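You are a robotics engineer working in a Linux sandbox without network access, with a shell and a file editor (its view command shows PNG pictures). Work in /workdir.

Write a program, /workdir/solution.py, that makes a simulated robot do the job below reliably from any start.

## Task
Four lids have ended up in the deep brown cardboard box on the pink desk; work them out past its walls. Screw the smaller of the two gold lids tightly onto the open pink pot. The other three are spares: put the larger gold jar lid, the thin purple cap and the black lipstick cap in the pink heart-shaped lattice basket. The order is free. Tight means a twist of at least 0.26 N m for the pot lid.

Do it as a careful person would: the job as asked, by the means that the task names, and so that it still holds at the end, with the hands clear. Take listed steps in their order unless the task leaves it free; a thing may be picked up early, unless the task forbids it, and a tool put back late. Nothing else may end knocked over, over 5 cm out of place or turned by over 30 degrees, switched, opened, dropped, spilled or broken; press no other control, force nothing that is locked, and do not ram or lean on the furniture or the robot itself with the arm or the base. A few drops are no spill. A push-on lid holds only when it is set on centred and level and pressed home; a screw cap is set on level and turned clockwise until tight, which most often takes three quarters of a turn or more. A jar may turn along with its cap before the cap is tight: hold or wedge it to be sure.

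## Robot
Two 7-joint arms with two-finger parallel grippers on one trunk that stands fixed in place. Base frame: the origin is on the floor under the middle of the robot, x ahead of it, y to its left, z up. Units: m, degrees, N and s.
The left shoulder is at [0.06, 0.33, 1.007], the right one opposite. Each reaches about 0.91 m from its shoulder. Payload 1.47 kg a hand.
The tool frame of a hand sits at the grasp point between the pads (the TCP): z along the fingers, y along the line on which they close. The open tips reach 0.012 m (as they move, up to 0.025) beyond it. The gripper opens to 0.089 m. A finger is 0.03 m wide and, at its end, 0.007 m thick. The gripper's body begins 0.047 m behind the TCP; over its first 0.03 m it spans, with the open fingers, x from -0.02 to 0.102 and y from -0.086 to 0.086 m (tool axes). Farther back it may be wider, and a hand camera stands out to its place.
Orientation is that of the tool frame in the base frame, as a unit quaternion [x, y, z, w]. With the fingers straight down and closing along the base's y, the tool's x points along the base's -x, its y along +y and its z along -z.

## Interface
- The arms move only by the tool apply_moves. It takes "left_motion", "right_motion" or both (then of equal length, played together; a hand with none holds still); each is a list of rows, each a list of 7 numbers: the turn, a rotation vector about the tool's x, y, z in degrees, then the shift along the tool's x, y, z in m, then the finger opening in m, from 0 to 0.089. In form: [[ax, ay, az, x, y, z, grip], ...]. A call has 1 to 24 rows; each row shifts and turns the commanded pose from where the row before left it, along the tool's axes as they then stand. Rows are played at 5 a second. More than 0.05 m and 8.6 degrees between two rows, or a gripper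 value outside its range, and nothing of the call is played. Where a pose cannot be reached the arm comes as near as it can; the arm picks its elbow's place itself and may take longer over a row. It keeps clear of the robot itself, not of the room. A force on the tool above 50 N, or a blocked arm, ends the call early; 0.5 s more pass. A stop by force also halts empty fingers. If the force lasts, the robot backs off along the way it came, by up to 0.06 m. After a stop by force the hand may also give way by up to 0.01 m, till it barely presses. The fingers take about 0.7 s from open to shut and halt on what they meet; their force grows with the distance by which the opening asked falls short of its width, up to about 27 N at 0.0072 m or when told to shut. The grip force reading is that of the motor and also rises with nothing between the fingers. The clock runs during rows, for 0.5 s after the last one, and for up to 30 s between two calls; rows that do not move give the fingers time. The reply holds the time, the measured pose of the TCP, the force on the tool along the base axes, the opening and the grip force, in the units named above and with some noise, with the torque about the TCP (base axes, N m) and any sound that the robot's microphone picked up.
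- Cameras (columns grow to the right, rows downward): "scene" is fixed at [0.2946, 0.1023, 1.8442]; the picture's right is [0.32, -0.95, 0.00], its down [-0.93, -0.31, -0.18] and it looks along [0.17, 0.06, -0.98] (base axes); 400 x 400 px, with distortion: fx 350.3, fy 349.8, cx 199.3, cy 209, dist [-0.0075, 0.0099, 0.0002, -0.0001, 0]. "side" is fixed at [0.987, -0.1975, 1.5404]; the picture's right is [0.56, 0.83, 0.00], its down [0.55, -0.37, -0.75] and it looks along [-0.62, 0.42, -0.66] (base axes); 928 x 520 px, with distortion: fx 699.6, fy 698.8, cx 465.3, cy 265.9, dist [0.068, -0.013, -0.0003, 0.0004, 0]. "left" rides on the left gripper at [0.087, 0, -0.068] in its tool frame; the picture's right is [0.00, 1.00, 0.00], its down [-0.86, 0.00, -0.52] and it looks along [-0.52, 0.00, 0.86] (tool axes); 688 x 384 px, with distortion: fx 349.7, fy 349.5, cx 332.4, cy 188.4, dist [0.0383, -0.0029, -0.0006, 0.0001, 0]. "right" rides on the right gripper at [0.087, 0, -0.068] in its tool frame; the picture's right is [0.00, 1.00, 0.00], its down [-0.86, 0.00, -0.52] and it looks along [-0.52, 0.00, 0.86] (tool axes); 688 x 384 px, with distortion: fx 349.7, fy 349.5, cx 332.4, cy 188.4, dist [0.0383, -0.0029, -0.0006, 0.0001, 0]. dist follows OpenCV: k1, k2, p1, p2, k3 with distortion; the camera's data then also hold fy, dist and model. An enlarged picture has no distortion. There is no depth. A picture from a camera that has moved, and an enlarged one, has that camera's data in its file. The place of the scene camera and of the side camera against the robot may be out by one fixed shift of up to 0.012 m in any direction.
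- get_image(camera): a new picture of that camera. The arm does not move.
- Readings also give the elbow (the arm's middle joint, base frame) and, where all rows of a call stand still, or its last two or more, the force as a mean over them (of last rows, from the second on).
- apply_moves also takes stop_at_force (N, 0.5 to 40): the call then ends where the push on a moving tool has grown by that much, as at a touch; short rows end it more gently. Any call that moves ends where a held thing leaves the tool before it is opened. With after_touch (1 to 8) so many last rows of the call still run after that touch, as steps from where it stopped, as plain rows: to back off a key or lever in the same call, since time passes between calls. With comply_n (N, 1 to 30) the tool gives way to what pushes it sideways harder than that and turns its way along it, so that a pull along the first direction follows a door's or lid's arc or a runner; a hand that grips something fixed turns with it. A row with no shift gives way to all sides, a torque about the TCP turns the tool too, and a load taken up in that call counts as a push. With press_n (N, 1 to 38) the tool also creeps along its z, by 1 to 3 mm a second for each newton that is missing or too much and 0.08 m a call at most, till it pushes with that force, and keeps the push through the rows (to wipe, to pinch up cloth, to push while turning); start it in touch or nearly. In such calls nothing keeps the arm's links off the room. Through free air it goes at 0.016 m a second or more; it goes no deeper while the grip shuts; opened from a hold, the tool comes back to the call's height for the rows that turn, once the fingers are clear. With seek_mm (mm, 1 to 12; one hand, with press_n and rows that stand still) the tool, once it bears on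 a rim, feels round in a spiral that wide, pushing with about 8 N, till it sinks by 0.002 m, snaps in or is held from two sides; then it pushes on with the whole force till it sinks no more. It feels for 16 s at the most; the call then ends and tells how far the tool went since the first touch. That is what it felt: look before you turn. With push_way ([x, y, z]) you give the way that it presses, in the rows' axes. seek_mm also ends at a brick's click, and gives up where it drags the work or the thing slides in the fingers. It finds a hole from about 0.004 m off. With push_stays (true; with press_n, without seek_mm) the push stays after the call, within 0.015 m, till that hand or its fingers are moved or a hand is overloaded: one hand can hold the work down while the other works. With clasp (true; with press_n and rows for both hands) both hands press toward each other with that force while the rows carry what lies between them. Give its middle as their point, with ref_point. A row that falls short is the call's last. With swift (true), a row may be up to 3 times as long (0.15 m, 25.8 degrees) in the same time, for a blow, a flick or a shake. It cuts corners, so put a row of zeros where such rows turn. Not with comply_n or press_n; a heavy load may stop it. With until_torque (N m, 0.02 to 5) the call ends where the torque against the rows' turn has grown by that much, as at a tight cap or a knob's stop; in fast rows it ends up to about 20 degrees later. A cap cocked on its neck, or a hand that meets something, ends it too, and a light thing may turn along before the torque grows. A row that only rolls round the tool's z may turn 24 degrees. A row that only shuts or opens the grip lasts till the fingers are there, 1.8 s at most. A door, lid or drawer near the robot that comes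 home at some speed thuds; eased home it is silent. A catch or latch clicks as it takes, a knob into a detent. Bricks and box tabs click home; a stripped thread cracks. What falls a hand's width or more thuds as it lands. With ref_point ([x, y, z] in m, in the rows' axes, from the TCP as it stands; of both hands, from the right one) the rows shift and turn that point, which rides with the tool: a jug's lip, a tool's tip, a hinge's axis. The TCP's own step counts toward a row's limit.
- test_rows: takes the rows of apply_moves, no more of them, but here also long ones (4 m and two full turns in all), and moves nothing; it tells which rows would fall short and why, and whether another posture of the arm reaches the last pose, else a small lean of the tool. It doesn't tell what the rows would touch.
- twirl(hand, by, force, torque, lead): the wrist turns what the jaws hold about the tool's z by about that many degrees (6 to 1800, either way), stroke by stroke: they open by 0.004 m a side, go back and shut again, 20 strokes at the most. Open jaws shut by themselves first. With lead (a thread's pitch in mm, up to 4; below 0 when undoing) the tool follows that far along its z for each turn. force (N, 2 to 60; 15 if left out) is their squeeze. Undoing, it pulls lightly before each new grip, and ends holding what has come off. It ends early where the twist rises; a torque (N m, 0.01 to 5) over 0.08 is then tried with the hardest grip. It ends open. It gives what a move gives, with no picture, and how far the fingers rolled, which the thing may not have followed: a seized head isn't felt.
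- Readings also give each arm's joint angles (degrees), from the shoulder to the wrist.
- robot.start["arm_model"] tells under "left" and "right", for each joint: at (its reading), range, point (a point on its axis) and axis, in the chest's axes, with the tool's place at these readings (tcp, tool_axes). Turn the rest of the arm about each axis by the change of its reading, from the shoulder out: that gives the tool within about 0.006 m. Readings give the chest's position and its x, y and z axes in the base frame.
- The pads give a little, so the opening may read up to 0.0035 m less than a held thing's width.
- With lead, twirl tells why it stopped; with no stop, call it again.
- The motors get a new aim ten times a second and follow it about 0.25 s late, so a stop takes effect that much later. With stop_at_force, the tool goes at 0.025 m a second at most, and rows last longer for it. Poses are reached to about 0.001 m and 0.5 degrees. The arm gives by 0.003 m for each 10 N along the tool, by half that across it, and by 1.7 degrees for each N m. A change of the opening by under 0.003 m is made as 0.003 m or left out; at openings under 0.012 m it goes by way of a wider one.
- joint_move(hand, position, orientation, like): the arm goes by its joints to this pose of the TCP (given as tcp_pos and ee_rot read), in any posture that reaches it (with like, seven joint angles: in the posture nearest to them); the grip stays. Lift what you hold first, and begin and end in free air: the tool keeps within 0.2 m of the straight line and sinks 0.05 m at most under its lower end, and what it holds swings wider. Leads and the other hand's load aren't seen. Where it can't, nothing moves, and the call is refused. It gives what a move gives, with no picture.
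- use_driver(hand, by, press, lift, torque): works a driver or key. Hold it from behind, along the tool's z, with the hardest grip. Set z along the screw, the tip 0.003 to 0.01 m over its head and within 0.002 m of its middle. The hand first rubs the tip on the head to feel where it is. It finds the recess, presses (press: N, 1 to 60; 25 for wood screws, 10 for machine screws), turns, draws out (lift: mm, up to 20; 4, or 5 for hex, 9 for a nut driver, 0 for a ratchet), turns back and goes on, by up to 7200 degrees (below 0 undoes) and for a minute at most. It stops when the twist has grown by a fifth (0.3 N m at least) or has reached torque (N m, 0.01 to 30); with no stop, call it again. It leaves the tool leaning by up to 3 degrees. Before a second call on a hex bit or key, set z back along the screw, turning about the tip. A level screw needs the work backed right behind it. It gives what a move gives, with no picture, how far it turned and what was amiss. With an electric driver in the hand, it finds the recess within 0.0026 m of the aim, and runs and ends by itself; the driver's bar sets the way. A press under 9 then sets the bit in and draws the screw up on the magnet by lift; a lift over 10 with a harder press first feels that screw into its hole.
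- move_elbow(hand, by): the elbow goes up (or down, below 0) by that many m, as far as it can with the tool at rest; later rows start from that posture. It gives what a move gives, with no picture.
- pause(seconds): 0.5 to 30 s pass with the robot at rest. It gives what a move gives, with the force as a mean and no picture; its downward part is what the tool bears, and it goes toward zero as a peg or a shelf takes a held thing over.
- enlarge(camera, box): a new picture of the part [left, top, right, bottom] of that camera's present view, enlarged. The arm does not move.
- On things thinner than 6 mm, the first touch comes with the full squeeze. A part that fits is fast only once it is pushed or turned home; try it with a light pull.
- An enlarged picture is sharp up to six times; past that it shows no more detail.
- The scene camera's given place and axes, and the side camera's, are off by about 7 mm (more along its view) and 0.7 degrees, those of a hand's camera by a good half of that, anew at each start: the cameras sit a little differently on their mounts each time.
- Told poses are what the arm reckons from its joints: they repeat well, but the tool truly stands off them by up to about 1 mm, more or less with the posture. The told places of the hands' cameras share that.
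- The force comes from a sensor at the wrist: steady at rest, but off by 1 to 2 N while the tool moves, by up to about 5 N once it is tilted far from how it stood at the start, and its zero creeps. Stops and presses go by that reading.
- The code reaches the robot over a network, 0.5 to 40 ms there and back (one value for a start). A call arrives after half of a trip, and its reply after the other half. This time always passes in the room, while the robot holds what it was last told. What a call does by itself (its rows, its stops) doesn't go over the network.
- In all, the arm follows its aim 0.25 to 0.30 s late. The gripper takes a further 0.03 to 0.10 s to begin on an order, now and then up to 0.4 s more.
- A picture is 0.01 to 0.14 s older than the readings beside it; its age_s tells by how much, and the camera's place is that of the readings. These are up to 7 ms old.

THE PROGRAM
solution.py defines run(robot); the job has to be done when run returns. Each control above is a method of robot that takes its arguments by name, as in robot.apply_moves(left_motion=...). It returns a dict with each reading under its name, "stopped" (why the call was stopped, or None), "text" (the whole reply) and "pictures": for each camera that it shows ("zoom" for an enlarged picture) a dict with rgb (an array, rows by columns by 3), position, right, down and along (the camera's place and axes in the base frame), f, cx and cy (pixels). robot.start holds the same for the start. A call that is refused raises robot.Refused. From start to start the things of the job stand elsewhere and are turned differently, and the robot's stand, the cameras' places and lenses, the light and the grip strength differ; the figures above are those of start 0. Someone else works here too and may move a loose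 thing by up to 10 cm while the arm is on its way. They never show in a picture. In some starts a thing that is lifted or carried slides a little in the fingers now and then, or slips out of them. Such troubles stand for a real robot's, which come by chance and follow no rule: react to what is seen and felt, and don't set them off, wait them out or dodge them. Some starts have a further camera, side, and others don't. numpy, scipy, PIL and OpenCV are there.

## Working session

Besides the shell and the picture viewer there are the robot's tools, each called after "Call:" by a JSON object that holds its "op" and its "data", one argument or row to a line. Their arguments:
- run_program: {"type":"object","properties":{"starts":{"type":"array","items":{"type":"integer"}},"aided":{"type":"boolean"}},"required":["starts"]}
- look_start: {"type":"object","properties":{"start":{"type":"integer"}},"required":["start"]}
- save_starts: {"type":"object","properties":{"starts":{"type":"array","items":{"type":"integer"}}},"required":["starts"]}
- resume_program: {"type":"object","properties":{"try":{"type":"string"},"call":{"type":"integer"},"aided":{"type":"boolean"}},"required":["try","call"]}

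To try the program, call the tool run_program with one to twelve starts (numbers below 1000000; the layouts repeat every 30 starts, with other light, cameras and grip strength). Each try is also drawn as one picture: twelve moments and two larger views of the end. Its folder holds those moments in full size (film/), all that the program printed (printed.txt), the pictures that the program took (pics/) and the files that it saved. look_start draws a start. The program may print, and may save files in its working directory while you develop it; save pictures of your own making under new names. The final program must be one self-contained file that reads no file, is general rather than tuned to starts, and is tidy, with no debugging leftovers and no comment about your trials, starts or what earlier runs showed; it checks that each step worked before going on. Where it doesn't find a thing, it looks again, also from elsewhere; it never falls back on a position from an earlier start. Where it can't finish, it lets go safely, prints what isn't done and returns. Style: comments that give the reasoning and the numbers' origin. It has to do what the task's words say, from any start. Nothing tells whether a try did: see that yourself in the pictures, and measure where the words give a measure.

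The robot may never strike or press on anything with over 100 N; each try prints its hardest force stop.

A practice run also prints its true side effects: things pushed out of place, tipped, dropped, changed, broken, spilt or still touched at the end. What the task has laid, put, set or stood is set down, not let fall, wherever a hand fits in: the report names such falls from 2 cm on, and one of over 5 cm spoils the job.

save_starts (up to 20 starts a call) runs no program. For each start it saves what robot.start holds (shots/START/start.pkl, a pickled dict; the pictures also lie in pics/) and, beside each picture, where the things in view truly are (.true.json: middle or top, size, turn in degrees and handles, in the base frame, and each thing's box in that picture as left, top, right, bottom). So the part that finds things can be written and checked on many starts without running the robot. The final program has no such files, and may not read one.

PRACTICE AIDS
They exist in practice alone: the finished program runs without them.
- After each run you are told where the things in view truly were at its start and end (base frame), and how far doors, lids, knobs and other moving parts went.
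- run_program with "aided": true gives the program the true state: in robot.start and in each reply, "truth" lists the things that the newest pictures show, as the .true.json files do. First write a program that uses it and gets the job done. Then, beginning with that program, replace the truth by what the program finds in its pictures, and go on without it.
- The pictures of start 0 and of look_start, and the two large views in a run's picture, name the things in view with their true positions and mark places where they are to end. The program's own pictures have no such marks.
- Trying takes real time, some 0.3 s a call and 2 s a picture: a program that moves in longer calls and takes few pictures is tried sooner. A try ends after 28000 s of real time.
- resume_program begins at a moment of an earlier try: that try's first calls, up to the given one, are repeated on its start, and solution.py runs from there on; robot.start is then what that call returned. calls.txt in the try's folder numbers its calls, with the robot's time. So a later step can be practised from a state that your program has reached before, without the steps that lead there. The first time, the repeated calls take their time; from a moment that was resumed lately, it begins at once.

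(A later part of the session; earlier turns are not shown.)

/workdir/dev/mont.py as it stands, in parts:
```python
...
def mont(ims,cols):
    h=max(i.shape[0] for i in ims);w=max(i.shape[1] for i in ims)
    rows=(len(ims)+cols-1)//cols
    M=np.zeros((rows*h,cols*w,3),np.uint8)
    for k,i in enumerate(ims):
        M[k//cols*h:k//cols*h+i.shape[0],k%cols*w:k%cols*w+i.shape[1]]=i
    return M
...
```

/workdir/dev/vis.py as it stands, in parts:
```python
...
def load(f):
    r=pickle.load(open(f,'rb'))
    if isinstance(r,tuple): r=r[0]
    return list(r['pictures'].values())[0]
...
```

View /workdir/start0/pics/000_side.png

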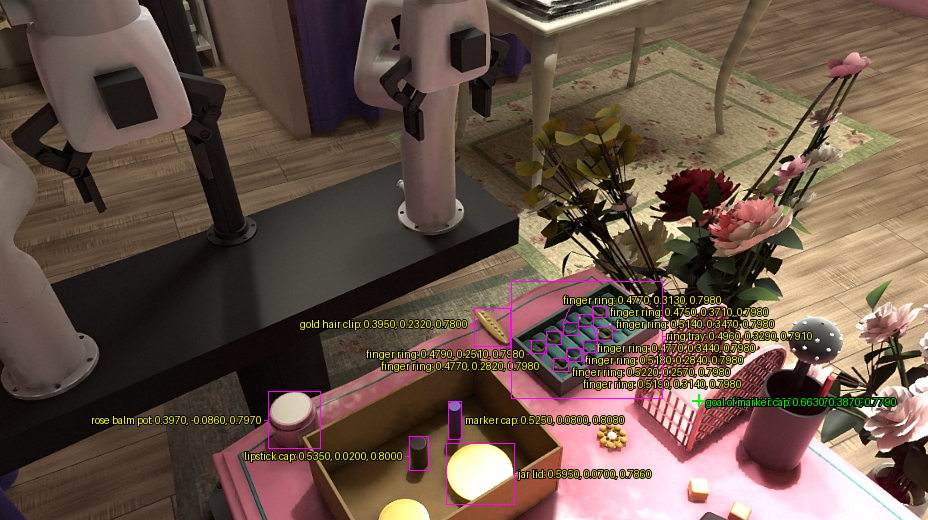

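View /workdir/dev/m_scene.png

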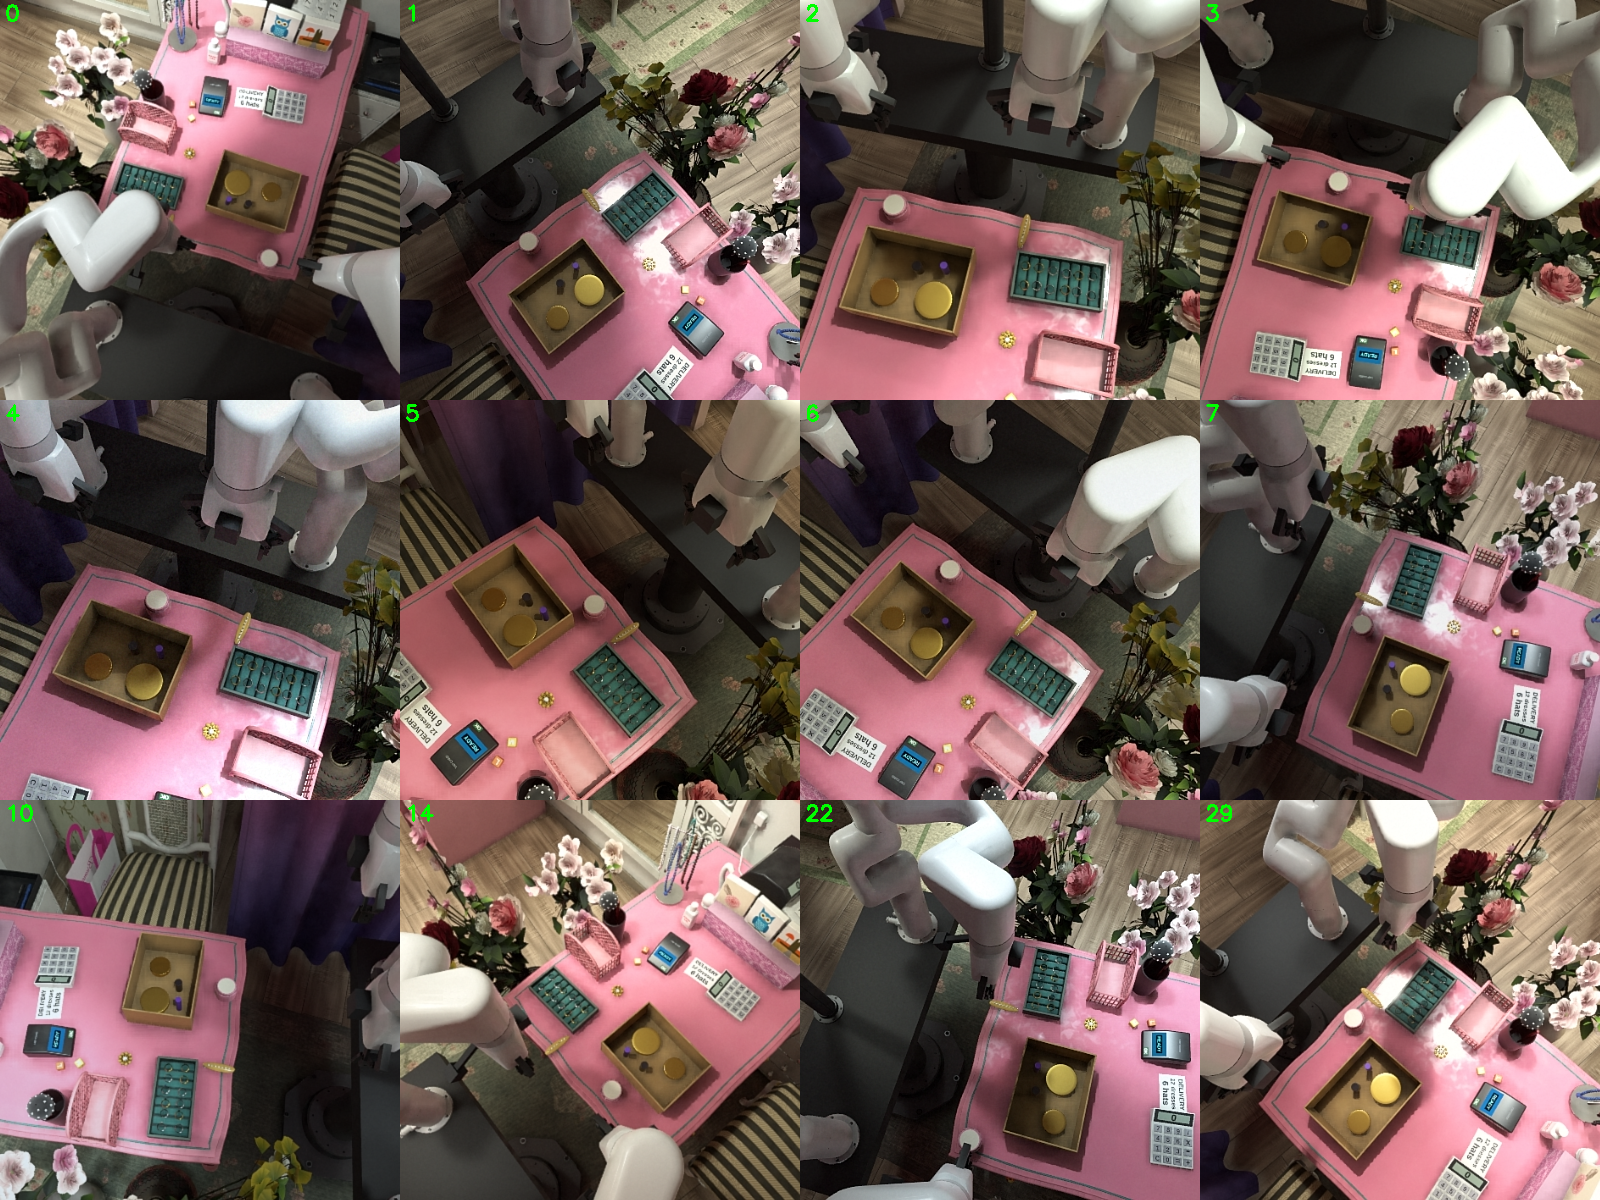

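View /workdir/dev/m_right.png

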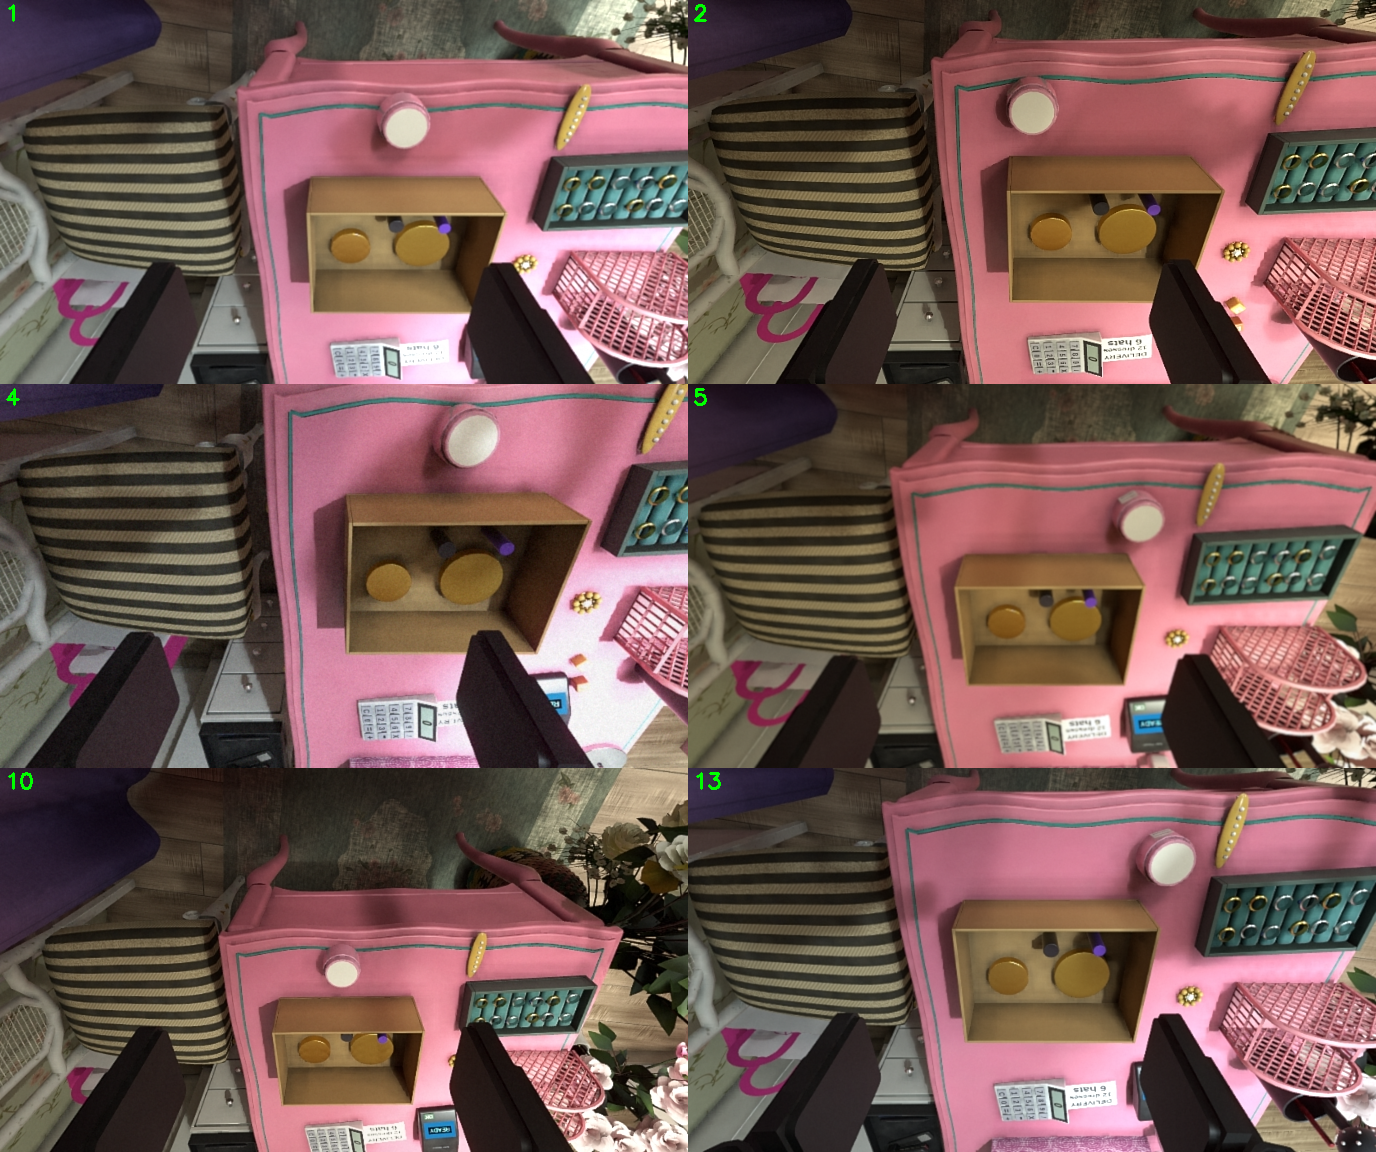

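```bash
cd /workdir && grep -h -i -E "fall short|would" runs/*/printed.txt | cut -c1-600 | head -20; ls runs/013_start0 runs/013_start0/* | head -40; head -5 runs/013_start0/calls.txt | cut -c1-300; python3 -c "
import pickle
d=pickle.load(open('shots/0/start.pkl','rb'))
print(d.keys()); print(d['arm_model']); print(d['text'])"
```

```text
{'stopped': None, 'text': 'left hand would fall short: row 1 (row 1: the arm is stretched; short by 0.124 m and 0.0 degrees; no clear posture reaches the last pose from here)', 'left hand would fall short': 'row 1 (row 1: the arm is stretched; short by 0.124 m and 0.0 degrees; no clear posture reaches the last pose from here)', 'pictures': {}}
runs/013_start0/calls.txt
runs/013_start0/film.png
runs/013_start0/l0.pkl
runs/013_start0/l1.pkl
runs/013_start0/printed.txt
runs/013_start0/side.pkl
runs/013_start0/solution.py

runs/013_start0:
calls.txt
film
film.png
l0.pkl
l1.pkl
pics
printed.txt
side.pkl
solution.py

runs/013_start0/film:
00_23s.png
01_23s.png
02_31s.png
03_31s.png
04_36s.png
05_36s.png
06_43s.png
07_43s.png
08_49s.png
09_49s.png
10_50s.png
11_50s.png

runs/013_start0/pics:
035_right.json
035_right.png
037_left.json
037_left.png
040_left.json
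040_left.png
1 3.2 s apply_moves
2 5.3 s apply_moves
3 6.7 s apply_moves
4 8.1 s apply_moves
5 9.8 s apply_moves
dict_keys(['stopped', 'text', 'time', 'left_tcp_pos', 'left_ee_rot', 'left_wrist_force', 'left_wrist_torque', 'left_gripper_width', 'left_gripper_force', 'left_joint angles', 'left_elbow', 'right_tcp_pos', 'right_ee_rot', 'right_wrist_force', 'right_wrist_torque', 'right_gripper_width', 'right_gripper_force', 'right_joint angles', 'right_elbow', 'chest position', 'chest axes', 'pictures', 'arm_model'])
{'left': {'at': [54.67, -35.77, -19.56, 121.67, -11.37, 92.47, -141.86], 'range': [[-175.0, 175.0], [-116.0, 118.0], [-175.0, 175.0], [-3.0, 181.0], [-175.0, 175.0], [-95.0, 178.0], [-175.0, 175.0]], 'point': [[0.06, 0.33, 0.0], [0.06, 0.33, 0.0], [-0.039, 0.4697, 0.2377], [-0.0015, 0.4471, 0.2667], [0.2746, 0.2499, 0.3572], [0.2746, 0.2499, 0.3572], [0.3345, 0.2032, 0.2602]], 'axis': [[0.0, 0.0, -1.0], [0.8158, 0.5783, 0.0], [0.338, -0.4768, -0.8114], [0.6117, 0.7665, -0.1956], [-0.7862, 0.6165, -0.0427], [0.617, 0.787, 0.0014], [-0.0006, -0.0013, 1.0]], 'slides': [False, False, False, False, False, False, False], 'tcp': [0.3345, 0.2034, 0.1104], 'tool_axes': [[-1.0, -0.0007, -0.0006], [-0.0007, 1.0, 0.0013], [0.0006, 0.0013, -1.0]]}, 'right': {'at': [60.62, -21.82, -21.29, 102.12, -7.84, 98.24, -140.32], 'range': [[-175.0, 175.0], [-116.0, 118.0], [-175.0, 175.0], [-3.0, 181.0], [-175.0, 175.0], [-95.0, 178.0], [-175.0, 175.0]], 'point': [[0.06, -0.33, 0.0], [0.06, -0.33, 0.0], [0.0066, -0.4249, 0.272], [0.0455, -0.3947, 0.2902], [0.3048, -0.1938, 0.4154], [0.3048, -0.1938, 0.4154], [0.3634, -0.1453, 0.3184]], 'axis': [[0.0, 0.0, 1.0], [-0.8714, 0.4906, 0.0], [-0.1824, -0.3239, 0.9283], [-0.6466, 0.7508, 0.135], [0.7625, 0.6308, 0.1437], [-0.6374, 0.7705, -0.0001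], [0.0004, 0.0002, -1.0]], 'slides': [False, False, False, False, False, False, False], 'tcp': [0.3635, -0.1453, 0.1686], 'tool_axes': [[-1.0, 0.0014, -0.0004], [0.0014, 1.0, 0.0002], [0.0004, 0.0002, -1.0]]}}
time: 0.0
left_tcp_pos: [0.3345, 0.2034, 1.1174]
left_ee_rot: [0.0, 1.0, 0.001, 0.0]
left_wrist_force: [0.0, 0.0, 0.0]
left_wrist_torque: [0.0, 0.0, 0.0]
left_gripper_width: 0.0888
left_gripper_force: 0.0
left_joint angles: [54.7, -35.8, -19.6, 121.7, -11.4, 92.5, -141.9]
left_elbow: [-0.0012, 0.4472, 1.2739]
right_tcp_pos: [0.3633, -0.1454, 1.1757]
right_ee_rot: [0.001, 1.0, 0.0, 0.0]
right_wrist_force: [0.0, 0.0, 0.0]
right_wrist_torque: [0.0, 0.0, 0.0]
right_gripper_width: 0.0888
right_gripper_force: 0.0
right_joint angles: [60.6, -21.8, -21.3, 102.1, -7.8, 98.2, -140.3]
right_elbow: [0.0448, -0.3951, 1.297]
chest position: [-0.0001, 0.0001, 1.0069]
chest axes: [[1.0, -0.0002, 0.0], [0.0002, 1.0, 0.0], [0.0, 0.0, 1.0]]
```

```bash
cd /workdir && python3 -c "
import sys;sys.path.insert(0,'dev')
from vis import *;from mont import mont
ims=[load(f'runs/003_start0/bk{i}.pkl')['rgb'][:,:,::-1] for i in range(6)]
cv2.imwrite('dev/m.png',mont(ims,2))"
```

```text
(no output)
```

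View /workdir/dev/m.png

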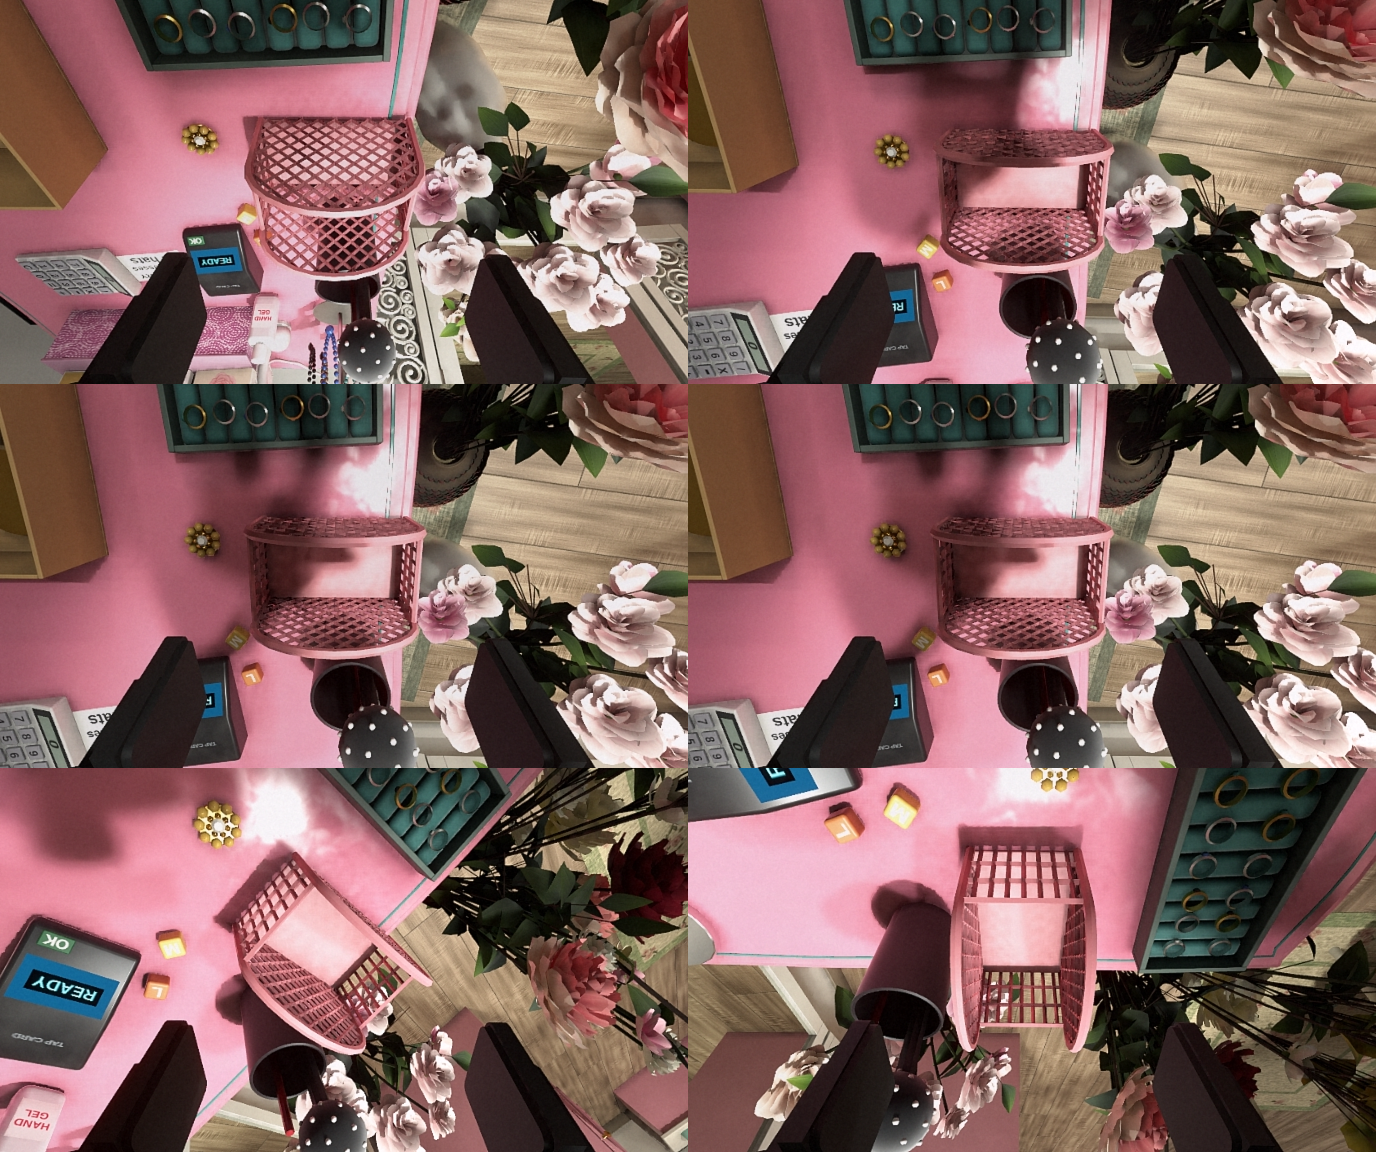

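```bash
cd /workdir && cat runs/013_start0/pics/037_left.json; echo; mkdir -p dev/src && cat > dev/src/10_geometry.py <<'EOF'
# ---------------------------------------------------------------------------- geometry

UP = np.array([0.0, 0.0, 1.0])
FINGERS_DOWN = np.diag([-1.0, 1.0, -1.0])


def turn(axis, degrees):
    return Rotation.from_euler(axis, degrees, degrees=True).as_matrix()


def unit(v):
    return v / np.linalg.norm(v, axis=-1, keepdims=True)


def bearing(v):
    return np.degrees(np.arctan2(v[1], v[0]))


def heading(degrees):
    return turn("z", degrees)[:, 0]


def wrap(degrees):
    return (degrees + 180.0) % 360.0 - 180.0


def at_height(point, z):
    return np.array([point[0], point[1], z])


def apart(a, b):
    """Level distance between two points."""
    return float(np.hypot(a[0] - b[0], a[1] - b[1]))


def hand_rotation(yaw, lean=0.0, roll=0.0):
    """At yaw 0 the hand's camera is on the robot's side; a lean above 0 raises the camera's side."""
    return turn("z", yaw) @ FINGERS_DOWN @ turn("y", lean) @ turn("x", roll)


def yaw_between(rot_a, rot_b):
    """The part of the turn from one orientation to another that goes round the vertical."""
    quat = Rotation.from_matrix(rot_b @ rot_a.T).as_quat()
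    return wrap(2 * np.degrees(np.arctan2(quat[2], quat[3])))


def line(a, b, step):
    a, b = np.asarray(a, float), np.asarray(b, float)
    return np.linspace(a, b, int(np.linalg.norm(b - a) / step) + 2)
EOF
cat > dev/src/00_head.py <<'EOF'
"""Take four lids out of a cardboard box: one is screwed onto its pot, three go into a basket."""

import itertools

import cv2
import numpy as np
from scipy import ndimage
from scipy.optimize import least_squares
from scipy.spatial.transform import Rotation
EOF
cat > dev/collect_tail.py <<'EOF'

class Cell:
    def __init__(s, robot):
        s.robot=robot; s.reading=robot.start
def run(robot):
    cell=Cell(robot)
    L,R=Arm(cell,'left'),Arm(cell,'right')
    T={t['name']:t for t in robot.start['truth']}
    for cam in ('scene','side','right','left'):
        if all(k in T for k in ('lattice basket','rose balm pot','marker cap')): break
        try: T.update({t['name']:t for t in robot.get_image(camera=cam)['truth']})
        except robot.Refused: pass
    box=np.array(T['marker cap']['centre'])-[-.045,.06,0];box[2]=.82
    basket=box+[.093,.367,0];pot=np.array(T['rose balm pot']['centre'])
    print(box,basket,pot)
    def view(arm,target,dist,side,slant,roll=0):
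        for back in (0,10,20,30,40):
            out=bearing(target-arm.shoulder)
            p,rot=arm.viewpoint(target,dist,out+side,slant,back)
            ok=arm.travel(p,rot,1.0)
            if ok: break
        print(arm.name,np.round(target,3),dist,side,slant,'back',back,ok,np.round((arm.pos-p)*1000,1),arm.read('joint angles'),cell.reading['time'])
        robot.get_image(camera=arm.name)
    for arm,target in ((R,box-[.04,0,0]),(L,(box+basket)/2)):
        home=arm.pos,arm.rot
        for side,slant,dist in ((-70,-15,.34),(-70,25,.34),(0,0,.36),(70,25,.34),(70,-15,.34)):
            view(arm,target,dist,side,slant)
        if arm is R:
            view(arm,box,.27,0,0); view(arm,at_height(pot,.82),.26,0,0)
        else:
            view(arm,basket,.29,0,0); view(arm,basket,.29,60,-10); view(arm,box,.29,0,0)
        print(arm.travel(at_height(arm.shoulder+[.3,0,0],1.15),hand_rotation(180),1.0))
EOF
cat > dev/src/40_arm.py <<'EOF'
# ---------------------------------------------------------------------------- one arm

MAX_ROWS = 24
# The hand camera in the tool frame: its place, and its right, down and viewing axes as columns.
CAMERA_PLACE = np.array([0.087, 0.0, -0.068])
CAMERA_AXES = np.array([[0.0, -0.856, -0.517], [1.0, 0.0, 0.0], [0.0, -0.517, 0.856]])


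def blend(start, goal, yaw, step, step_degrees):
    """Poses along a straight line that go round the vertical by `yaw`, which may be the long way."""
    (pos_a, rot_a), (pos_b, rot_b) = start, goal
    rest = Rotation.from_matrix(rot_a.T @ turn("z", -yaw) @ rot_b).as_rotvec()
    angle = np.hypot(yaw, np.degrees(np.linalg.norm(rest)))
    count = int(max(np.linalg.norm(pos_b - pos_a) / step, angle / step_degrees)) + 1
    return [(pos_a + s * (pos_b - pos_a), turn("z", s * yaw) @ rot_a @ Rotation.from_rotvec(s * rest).as_matrix())
            for s in np.arange(1, count + 1) / count]


class Arm:
    def __init__(self, cell, name):
        self.cell, self.robot, self.name = cell, cell.robot, name
        model = self.robot.start["arm_model"][name]
        self.shoulder = np.add(self.robot.start["chest position"], model["point"][0])
        self.roll_sign = np.sign(np.dot(model["axis"][6], model["tool_axes"][2]))
        self.grip = 0.089

    def read(self, what):
        return self.cell.reading[f"{self.name}_{what}"]

    @property
    def pos(self):
        return np.array(self.read("tcp_pos"))

    @property
    def rot(self):
        return Rotation.from_quat(self.read("ee_rot")).as_matrix()

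    def rows(self, poses):
        rows = []
        for (pos_a, rot_a), (pos_b, rot_b) in zip([(self.pos, self.rot)] + poses, poses):
            spin = Rotation.from_matrix(rot_a.T @ rot_b).as_rotvec(degrees=True)
            rows.append([*spin.tolist(), *(rot_a.T @ (pos_b - pos_a)).tolist(), float(self.grip)])
        return rows

    def play(self, rows, **options):
        while rows:
            self.cell.reading = self.robot.apply_moves(**{self.name + "_motion": rows[:MAX_ROWS]}, **options)
            if self.cell.reading["stopped"]:
                return self.cell.reading["stopped"]
            rows = rows[MAX_ROWS:]
        return None

    def legs(self, stops, long_way=False):
        """(start, goal, yaw) for each stop, each round the side that leaves the wrist most room."""
        legs, start, roll = [], (self.pos, self.rot), self.read("joint angles")[6]
        for goal in stops:
            yaw = yaw_between(start[1], goal[1])
            swing = wrap(bearing(goal[0] - self.shoulder) - bearing(start[0] - self.shoulder))
            if abs(yaw) > 20:
                ways = sorted((yaw, yaw - 360 * np.sign(yaw)), key=lambda y: abs(roll - self.roll_sign * (y - swing)))
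                yaw = ways[long_way]
            roll -= self.roll_sign * (yaw - swing)
            legs.append((start, goal, yaw))
            start = goal
        return legs

    def route(self, stops):
        for long_way in (False, True):
            legs = self.legs(stops, long_way)
            poses = [pose for leg in legs for pose in blend(*leg, 1.0, 60.0)]
            reply = self.robot.test_rows(**{self.name + "_motion": self.rows(poses)})
            if not reply.get(self.name + " hand would fall short"):
                return legs
            print('   short',long_way,reply['text'])
        return None

    def over(self, pos, rot, height):
        stops = [(at_height(self.pos, height), self.rot)] if self.pos[2] < height - 0.003 else []
        return stops + ([(at_height(pos, height), rot)] if pos[2] < height else []) + [(pos, rot)]

    def travel(self, pos, rot, height):
        legs = self.route(self.over(pos, rot, height))
        if legs is None:
            return False
        poses = [pose for leg in legs for pose in blend(*leg, 0.04, 8.0)]
        return self.play(self.rows(poses + poses[-1:] * 2)) is None

    def viewpoint(self, target, distance, picture_up, slant, back=0.0):
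        """The tool pose from which the camera sees the target in the middle of its picture."""
        out = bearing(target - self.shoulder)
        axes = turn("z", picture_up) @ turn("y", slant) @ np.array([[0, -1.0, 0], [-1.0, 0, 0], [0, 0, -1.0]])
        axes = turn("z", out) @ turn("y", -back) @ turn("z", -out) @ axes
        rot = Rotation.from_matrix(axes @ CAMERA_AXES.T).as_matrix()
        return target - distance * axes[:, 2] - rot @ CAMERA_PLACE, rot
EOF
(cat dev/src/00_head.py; echo; cat dev/src/10_geometry.py; echo; cat dev/src/40_arm.py dev/collect_tail.py) > solution.py; python3 -c "
import solution as s,numpy as np
A=s.turn('y',25)@np.array([[0,-1.0,0],[-1.0,0,0],[0,0,-1.0]]);print(A,np.linalg.det(A),np.linalg.det(s.CAMERA_AXES)); print(A@s.CAMERA_AXES.T)"
```

```text
{"position": [0.3821, -0.0203, 0.9623], "right": [-0.9665, -0.2566, -0.0002], "down": [-0.2207, 0.8316, -0.5096], "along": [0.131, -0.4925, -0.8604], "f": 349.7, "cx": 332.4, "cy": 188.4, "fy": 349.5, "dist": [0.0383, -0.0029, -0.0006, 0.0001, 0], "model": "radial", "age_s": 0.033}
[[ 0.         -0.90630779 -0.42261826]
 [-1.          0.          0.        ]
 [ 0.          0.42261826 -0.90630779]] 1.0000000000000002 1.000025
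[[ 0.99429311  0.          0.10679989]
 [ 0.         -1.          0.        ]
 [ 0.10679989  0.         -0.99429311]]
```

Call:
{"op": "run_program", "data": {
  "starts": [1,10],
  "aided": true
}}

```text
start 1: the program ran to its end; ended at 51 s after 56 calls; force stops 0; side effects: none; picture: runs/014_start1/film.png
truly, at the start (base frame, m): rose balm pot middle [0.441, -0.032, 0.797], turned 54.0 degrees; jar lid middle [0.645, 0.02, 0.786], turned -90.0 degrees; lattice basket top [0.713, 0.337, 0.779], turned -90.0 degrees; lipstick cap middle [0.585, -0.03, 0.8], turned -90.0 degrees; marker cap middle [0.575, 0.03, 0.808], turned -90.0 degrees; gold hair clip middle [0.445, 0.182, 0.78], turned -2.0 degrees; open mailing box middle [0.62, -0.03, 0.82], turned -90.0 degrees; finger ring middle [0.529, 0.201, 0.798], turned -79.0 degrees; finger ring middle [0.527, 0.232, 0.798], turned -84.0 degrees; finger ring middle [0.527, 0.263, 0.798], turned -93.0 degrees; finger ring middle [0.527, 0.294, 0.798], turned -94.0 degrees; finger ring middle [0.525, 0.321, 0.798], turned -78.0 degrees; pot lid middle [0.65, -0.09, 0.786], turned -90.0 degrees
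truly, at the end (base frame, m): rose balm pot middle [0.441, -0.032, 0.797], turned 54.0 degrees; jar lid middle [0.645, 0.02, 0.786], turned -90.0 degrees; lattice basket top [0.713, 0.337, 0.779], turned -90.0 degrees; lipstick cap middle [0.585, -0.03, 0.8], turned -90.0 degrees; marker cap middle [0.575, 0.03, 0.808], turned -90.0 degrees; finger ring middle [0.521, 0.351, 0.798], turned -88.0 degrees; finger ring middle [0.525, 0.321, 0.798], turned -78.0 degrees; finger ring middle [0.527, 0.294, 0.798], turned -94.0 degrees; finger ring middle [0.527, 0.263, 0.798], turned -93.0 degrees; finger ring middle [0.527, 0.232, 0.798], turned -84.0 degrees; finger ring middle [0.562, 0.322, 0.798], turned -92.0 degrees; gold hair clip middle [0.445, 0.182, 0.78], turned -2.0 degrees; finger ring middle [0.563, 0.354, 0.798], turned -86.0 degrees; finger ring middle [0.564, 0.297, 0.798], turned -79.0 degrees; finger ring middle [0.529, 0.201, 0.798], turned -79.0 degrees; ring tray middle [0.546, 0.279, 0.791], turned -87.0 degrees
truly, parts that move: calculator four key slides from 0 (shut) to 3 (open) mm: -0 at the start, -0 to -0 on the way, -0 at the end; calculator one key slides from 0 (shut) to 3 (open) mm: -0 at the start, -0 to -0 on the way, -0 at the end; pink desk upper left drawer slides from 0 (shut) to 220 (open) mm: 0 at the start, 0 to 0 on the way, 0 at the end; calculator clear key slides from 0 (shut) to 3 (open) mm: -0 at the start, -0 to -0 on the way, -0 at the end; calculator seven key slides from 0 (shut) to 3 (open) mm: -0 at the start, -0 to -0 on the way, -0 at the end; calculator two key slides from 0 (shut) to 3 (open) mm: -0 at the start, -0 to -0 on the way, -0 at the end; card terminal ok key slides from 0 (shut) to 3 (open) mm: -0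 at the start, -0 to -0 on the way, -0 at the end
urned by [10.0, 11.0, 0.0] degrees about the base axes)
right [ 0.58 -0.03  0.82] 0.34 -70 -15 back 10 True [-0.9 -0.7  0.7] [-2.9, 17.7, 69.8, 107.7, -66.5, 84.2, 127.3] 7.5
   short False right hand would fall short: row 1 (row 1: the arm would meet the other arm; short by 0.18 m and 43.0 degrees; another posture of the arm reaches the last pose)
   short True right hand would fall short: row 1 (row 1: the arm would meet the other arm; short by 0.18 m and 43.0 degrees; another posture of the arm reaches the last pose)
   short False right hand would fall short: row 1 (row 1: the arm would meet the other arm; short by 0.163 m and 39.0 degrees; another posture of the arm reaches the last pose)
   short True right hand would fall short: row 1 (row 1: the arm would meet the other arm; short by 0.163 m and 39.0 degrees; another posture of the arm reaches the last pose)
right [ 0.58 -0.03  0.82] 0.34 -70 25 back 20 True [-0.6 -1.1 -0.1] [-22.6, -5.6, 45.7, 116.5, 1.1, 44.5, 64.6] 9.5
right [ 0.58 -0.03  0.82] 0.36 0 0 back 0 True [ 0.1  0.7 -0. ] [-12.2, -7.8, 40.5, 117.4, 8.5, 37.7, -6.0] 12.3
right [ 0.58 -0.03  0.82] 0.34 70 25 back 0 True [-0.4 -0.6 -0.8] [7.4, 35.5, 43.1, 63.1, -18.1, 85.8, -55.0] 15.2
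right [ 0.58 -0.03  0.82] 0.34 70 -15 back 0 True [0.4 1.  1.5] [-41.3, 30.2, 59.0, 91.7, 21.5, 70.2, -94.1] 17.2
right [ 0.62 -0.03  0.82] 0.27 0 0 back 0 True [ 0.2 -0.2 -0.2] [-18.5, 7.7, 47.4, 120.1, -12.5, 23.7, 8.8] 20.4
right [ 0.441 -0.032  0.82 ] 0.26 0 0 back 0 True [-0.1 -0.5  0.3] [-0.6, -29.0, 39.6, 148.5, 38.9, 27.4, -28.4] 22.8
True
left [0.666 0.153 0.82 ] 0.34 -70 -15 back 0 True [ 0.2  0.5 -0.1] [21.9, 32.1, -44.9, 79.7, 65.7, 95.0, -112.6] 29.3
left [0.666 0.153 0.82 ] 0.34 -70 25 back 0 True [ 0.2  0.  -0.8] [38.0, 48.5, -48.8, 41.8, 40.7, 98.3, -77.6] 31.5
left [0.666 0.153 0.82 ] 0.36 0 0 back 0 True [ 0.   0.4 -0.3] [100.0, 25.2, -95.1, 109.1, 40.2, 46.0, -26.5] 34.5
left [0.666 0.153 0.82 ] 0.34 70 25 back 0 True [ 0.  -0.1  0.9] [35.8, 54.4, -67.9, 40.6, 45.7, 100.2, 50.0] 37.5
left [0.666 0.153 0.82 ] 0.34 70 -15 back 0 True [ 0.1 -0.4  0.6] [91.1, 69.1, -95.1, 82.9, 29.5, 74.2, 62.9] 39.4
left [0.713 0.337 0.82 ] 0.29 0 0 back 0 True [ 0.2  0.1 -1.2] [66.7, 21.9, -73.0, 112.4, 38.6, 33.5, -26.2] 41.8
left [0.713 0.337 0.82 ] 0.29 60 -10 back 0 True [-0.2 -0.3  0.6] [74.3, 64.8, -89.4, 93.3, 33.6, 59.5, 51.6] 44.6
left [ 0.62 -0.03  0.82] 0.29 0 0 back 0 True [-0.5  0.3  1.5] [94.9, 22.4, -68.4, 109.5, 37.8, 34.2, -25.2] 48.0
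True

start 10: the program ran to its end; ended at 53 s after 62 calls; force stops 0; side effects: none; picture: runs/014_start10/film.png
truly, at the start (base frame, m): rose balm pot middle [0.552, -0.189, 0.797], turned 122.0 degrees; jar lid middle [0.745, -0.13, 0.786], turned -90.0 degrees; lattice basket top [0.813, 0.187, 0.779], turned -90.0 degrees; lipstick cap middle [0.685, -0.18, 0.8], turned -90.0 degrees; marker cap middle [0.675, -0.12, 0.808], turned -90.0 degrees; gold hair clip middle [0.545, 0.032, 0.78], turned -2.0 degrees
truly, at the end (base frame, m): rose balm pot middle [0.552, -0.189, 0.797], turned 122.0 degrees; jar lid middle [0.745, -0.13, 0.786], turned -90.0 degrees; lattice basket top [0.813, 0.187, 0.779], turned -90.0 degrees; lipstick cap middle [0.685, -0.18, 0.8], turned -90.0 degrees; marker cap middle [0.675, -0.12, 0.808], turned -90.0 degrees
truly, parts that move: calculator seven key slides from 0 (shut) to 3 (open) mm: -0 at the start, -0 to -0 on the way, -0 at the end; calculator four key slides from 0 (shut) to 3 (open) mm: -0 at the start, -0 to -0 on the way, -0 at the end; calculator one key slides from 0 (shut) to 3 (open) mm: -0 at the start, -0 to -0 on the way, -0 at the end; calculator clear key slides from 0 (shut) to 3 (open) mm: -0 at the start, -0 to -0 on the way, -0 at the end
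 clear posture reaches the last pose from here; it does with the tool turned by [-3.0, -29.0, 5.0] degrees about the base axes)
   short True left hand would fall short: row 1 (row 1: the arm is stretched; short by 0.056 m and 13.0 degrees; no clear posture reaches the last pose from here; it does with the tool turned by [-3.0, -29.0, 5.0] degrees about the base axes)
left [0.767 0.004 0.82 ] 0.34 -70 25 back 20 True [-0.5 -1.   0.2] [43.7, 35.9, -24.6, 64.7, 22.3, 60.4, -77.0] 31.9
left [0.767 0.004 0.82 ] 0.36 0 0 back 0 True [ 0.5  0.7 -0.3] [50.0, 36.1, -39.4, 68.1, 29.4, 52.4, -14.0] 34.7
   short False left hand would fall short: row 1, 2 (row 1: the arm is stretched; short by 0.018 m and 14.0 degrees; no clear posture reaches the last pose from here)
   short True left hand would fall short: row 1, 2, 3, 4, 5 (row 1: the arm is stretched; short by 0.006 m and 16.0 degrees; no clear posture reaches the last pose from here)
   short False left hand would fall short: row 2 (row 2: the arm is stretched; short by 0.034 m and 36.0 degrees; no clear posture reaches the last pose from here; it does with the tool turned by [0.0, -30.0, 0.0] degrees about the base axes)
   short True left hand would fall short: row 1, 2, 3, 4, 5 (row 1: the arm is stretched; short by 0.003 m and 15.0 degrees; no clear posture reaches the last pose from here; it does with the tool turned by [0.0, -30.0, 0.0] degrees about the base axes)
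left [0.767 0.004 0.82 ] 0.34 70 25 back 20 True [-0.  -0.1  0.1] [50.7, 43.9, -52.5, 63.1, 35.3, 64.5, 51.4] 37.6
   short False left hand would fall short: row 1 (row 1: the arm is stretched; short by 0.05 m and 12.0 degrees; no clear posture reaches the last pose from here; it does with the tool turned by [5.0, -25.0, -15.0] degrees about the base axes)
   short True left hand would fall short: row 1 (row 1: the arm is stretched; short by 0.05 m and 12.0 degrees; no clear posture reaches the last pose from here; it does with the tool turned by [5.0, -25.0, -15.0] degrees about the base axes)
left [0.767 0.004 0.82 ] 0.34 70 -15 back 10 True [-0.7 -0.5 -0.1] [77.4, 62.4, -70.8, 58.6, 10.3, 67.6, 83.2] 39.7
left [0.813 0.187 0.82 ] 0.29 0 0 back 0 True [ 0.9 -0.4  0.2] [34.9, 33.3, -32.2, 81.7, 26.1, 40.0, -14.7] 42.3
left [0.813 0.187 0.82 ] 0.29 60 -10 back 0 True [-0.3  0.1 -0.2] [52.9, 61.3, -62.1, 53.1, 13.7, 67.2, 65.5] 45.2
left [ 0.72 -0.18  0.82] 0.29 0 0 back 0 True [0.  0.6 0.9] [49.7, 48.9, -23.7, 53.7, 22.8, 49.2, -9.3] 48.6
True
```

```bash
cd /workdir; ls runs/014_start1/pics; python3 -c "
import sys,glob;sys.path.insert(0,'dev')
from vis import *;from mont import mont
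fs=[f for f in sorted(glob.glob('runs/014_start1/pics/*.png')) if not f.split('/')[-1].startswith('000')]
ims=[cv2.imread(f) for f in fs]
cv2.imwrite('dev/m.png',cv2.resize(mont(ims,3),None,fx=.8,fy=.8,interpolation=cv2.INTER_AREA))"; head -c 1500 runs/014_start1/printed.txt
```

```text
000_left.json
000_left.png
000_right.json
000_right.png
000_scene.json
000_scene.png
000_side.json
000_side.png
007_right.json
007_right.png
014_right.json
014_right.png
018_right.json
018_right.png
021_right.json
021_right.png
024_right.json
024_right.png
028_right.json
028_right.png
031_right.json
031_right.png
037_left.json
037_left.png
041_left.json
041_left.png
044_left.json
044_left.png
048_left.json
048_left.png
051_left.json
051_left.png
054_left.json
054_left.png
058_left.json
058_left.png
061_left.json
061_left.png
[ 0.62 -0.03  0.82] [0.713 0.337 0.82 ] [ 0.441 -0.032  0.797]
   short False right hand would fall short: row 4 (row 4: the arm would meet the other arm; short by 0.024 m and 24.0 degrees; no clear posture reaches the last pose from here; it does with the tool turned by [10.0, 11.0, 0.0] degrees about the base axes)
   short True right hand would fall short: row 2, 3 (row 2: joint 1, 7 at its end (1 is at the shoulder); short by 0.041 m and 26.0 degrees; no clear posture reaches the last pose from here; it does with the tool turned by [10.0, 11.0, 0.0] degrees about the base axes)
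right [ 0.58 -0.03  0.82] 0.34 -70 -15 back 10 True [-0.9 -0.7  0.7] [-2.9, 17.7, 69.8, 107.7, -66.5, 84.2, 127.3] 7.5
   short False right hand would fall short: row 1 (row 1: the arm would meet the other arm; short by 0.18 m and 43.0 degrees; another posture of the arm reaches the last pose)
   short True right hand would fall short: row 1 (row 1: the arm would meet the other arm; short by 0.18 m and 43.0 degrees; another posture of the arm reaches the last pose)
   short False right hand would fall short: row 1 (row 1: the arm would meet the other arm; short by 0.163 m and 39.0 degrees; another posture of the arm reaches the last pose)
   short True right hand would fall short: row 1 (row 1: the arm would meet the other arm; short by 0.163 m and 39.0 degrees; another posture of the arm reaches the last pose)
right [ 0.58 -0.03  0.82] 0.34 -70 25 back 20 True [-0.6 -1.1 -0.1] [-22.6, -5.6, 45.7, 
```

View /workdir/dev/m.png

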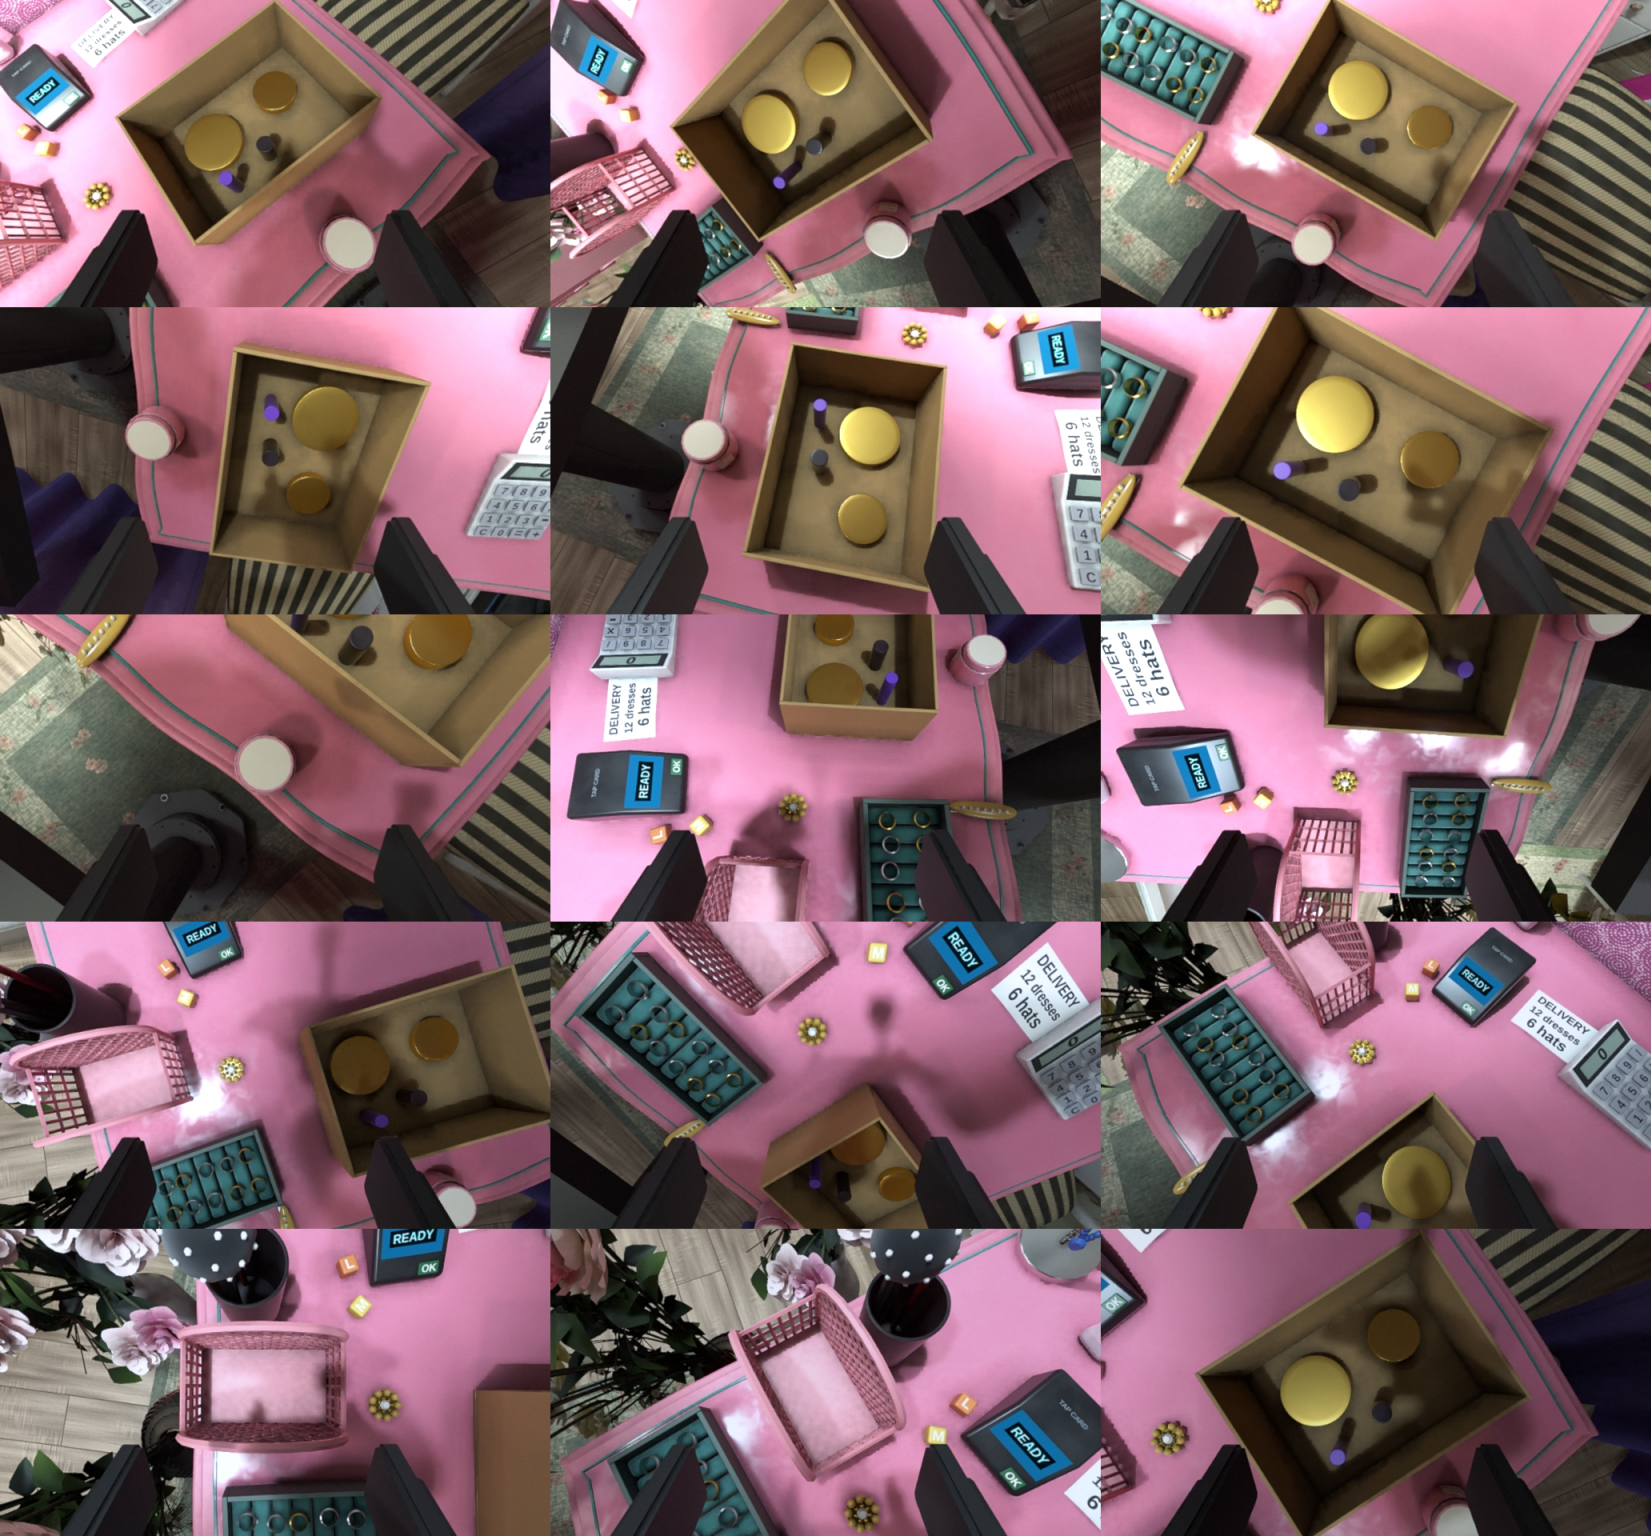

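```bash
cd /workdir && python3 - <<'EOF'
s=open('dev/collect_tail.py').read()
s=s.replace("    for arm,target in ((R,","    L.travel(at_height(L.shoulder+[.3,0,0],1.15),hand_rotation(0),1.0)\n    for arm,target in ((R,")
s=s.replace("arm.read('joint angles'),cell","arm.read('joint angles'),arm.read('elbow'),cell")
s=s.replace("        print(arm.travel(","        arm.travel(").replace("hand_rotation(180),1.0))","hand_rotation(180),1.0)")
open('dev/collect_tail.py','w').write(s)
s=open('dev/src/40_arm.py').read()
s=s.replace("            print('   short',long_way,reply['text'])\n","")
open('dev/src/40_arm.py','w').write(s)
EOF
(cat dev/src/00_head.py; echo; cat dev/src/10_geometry.py; echo; cat dev/src/40_arm.py dev/collect_tail.py) > solution.py
```

```text
(no output)
```

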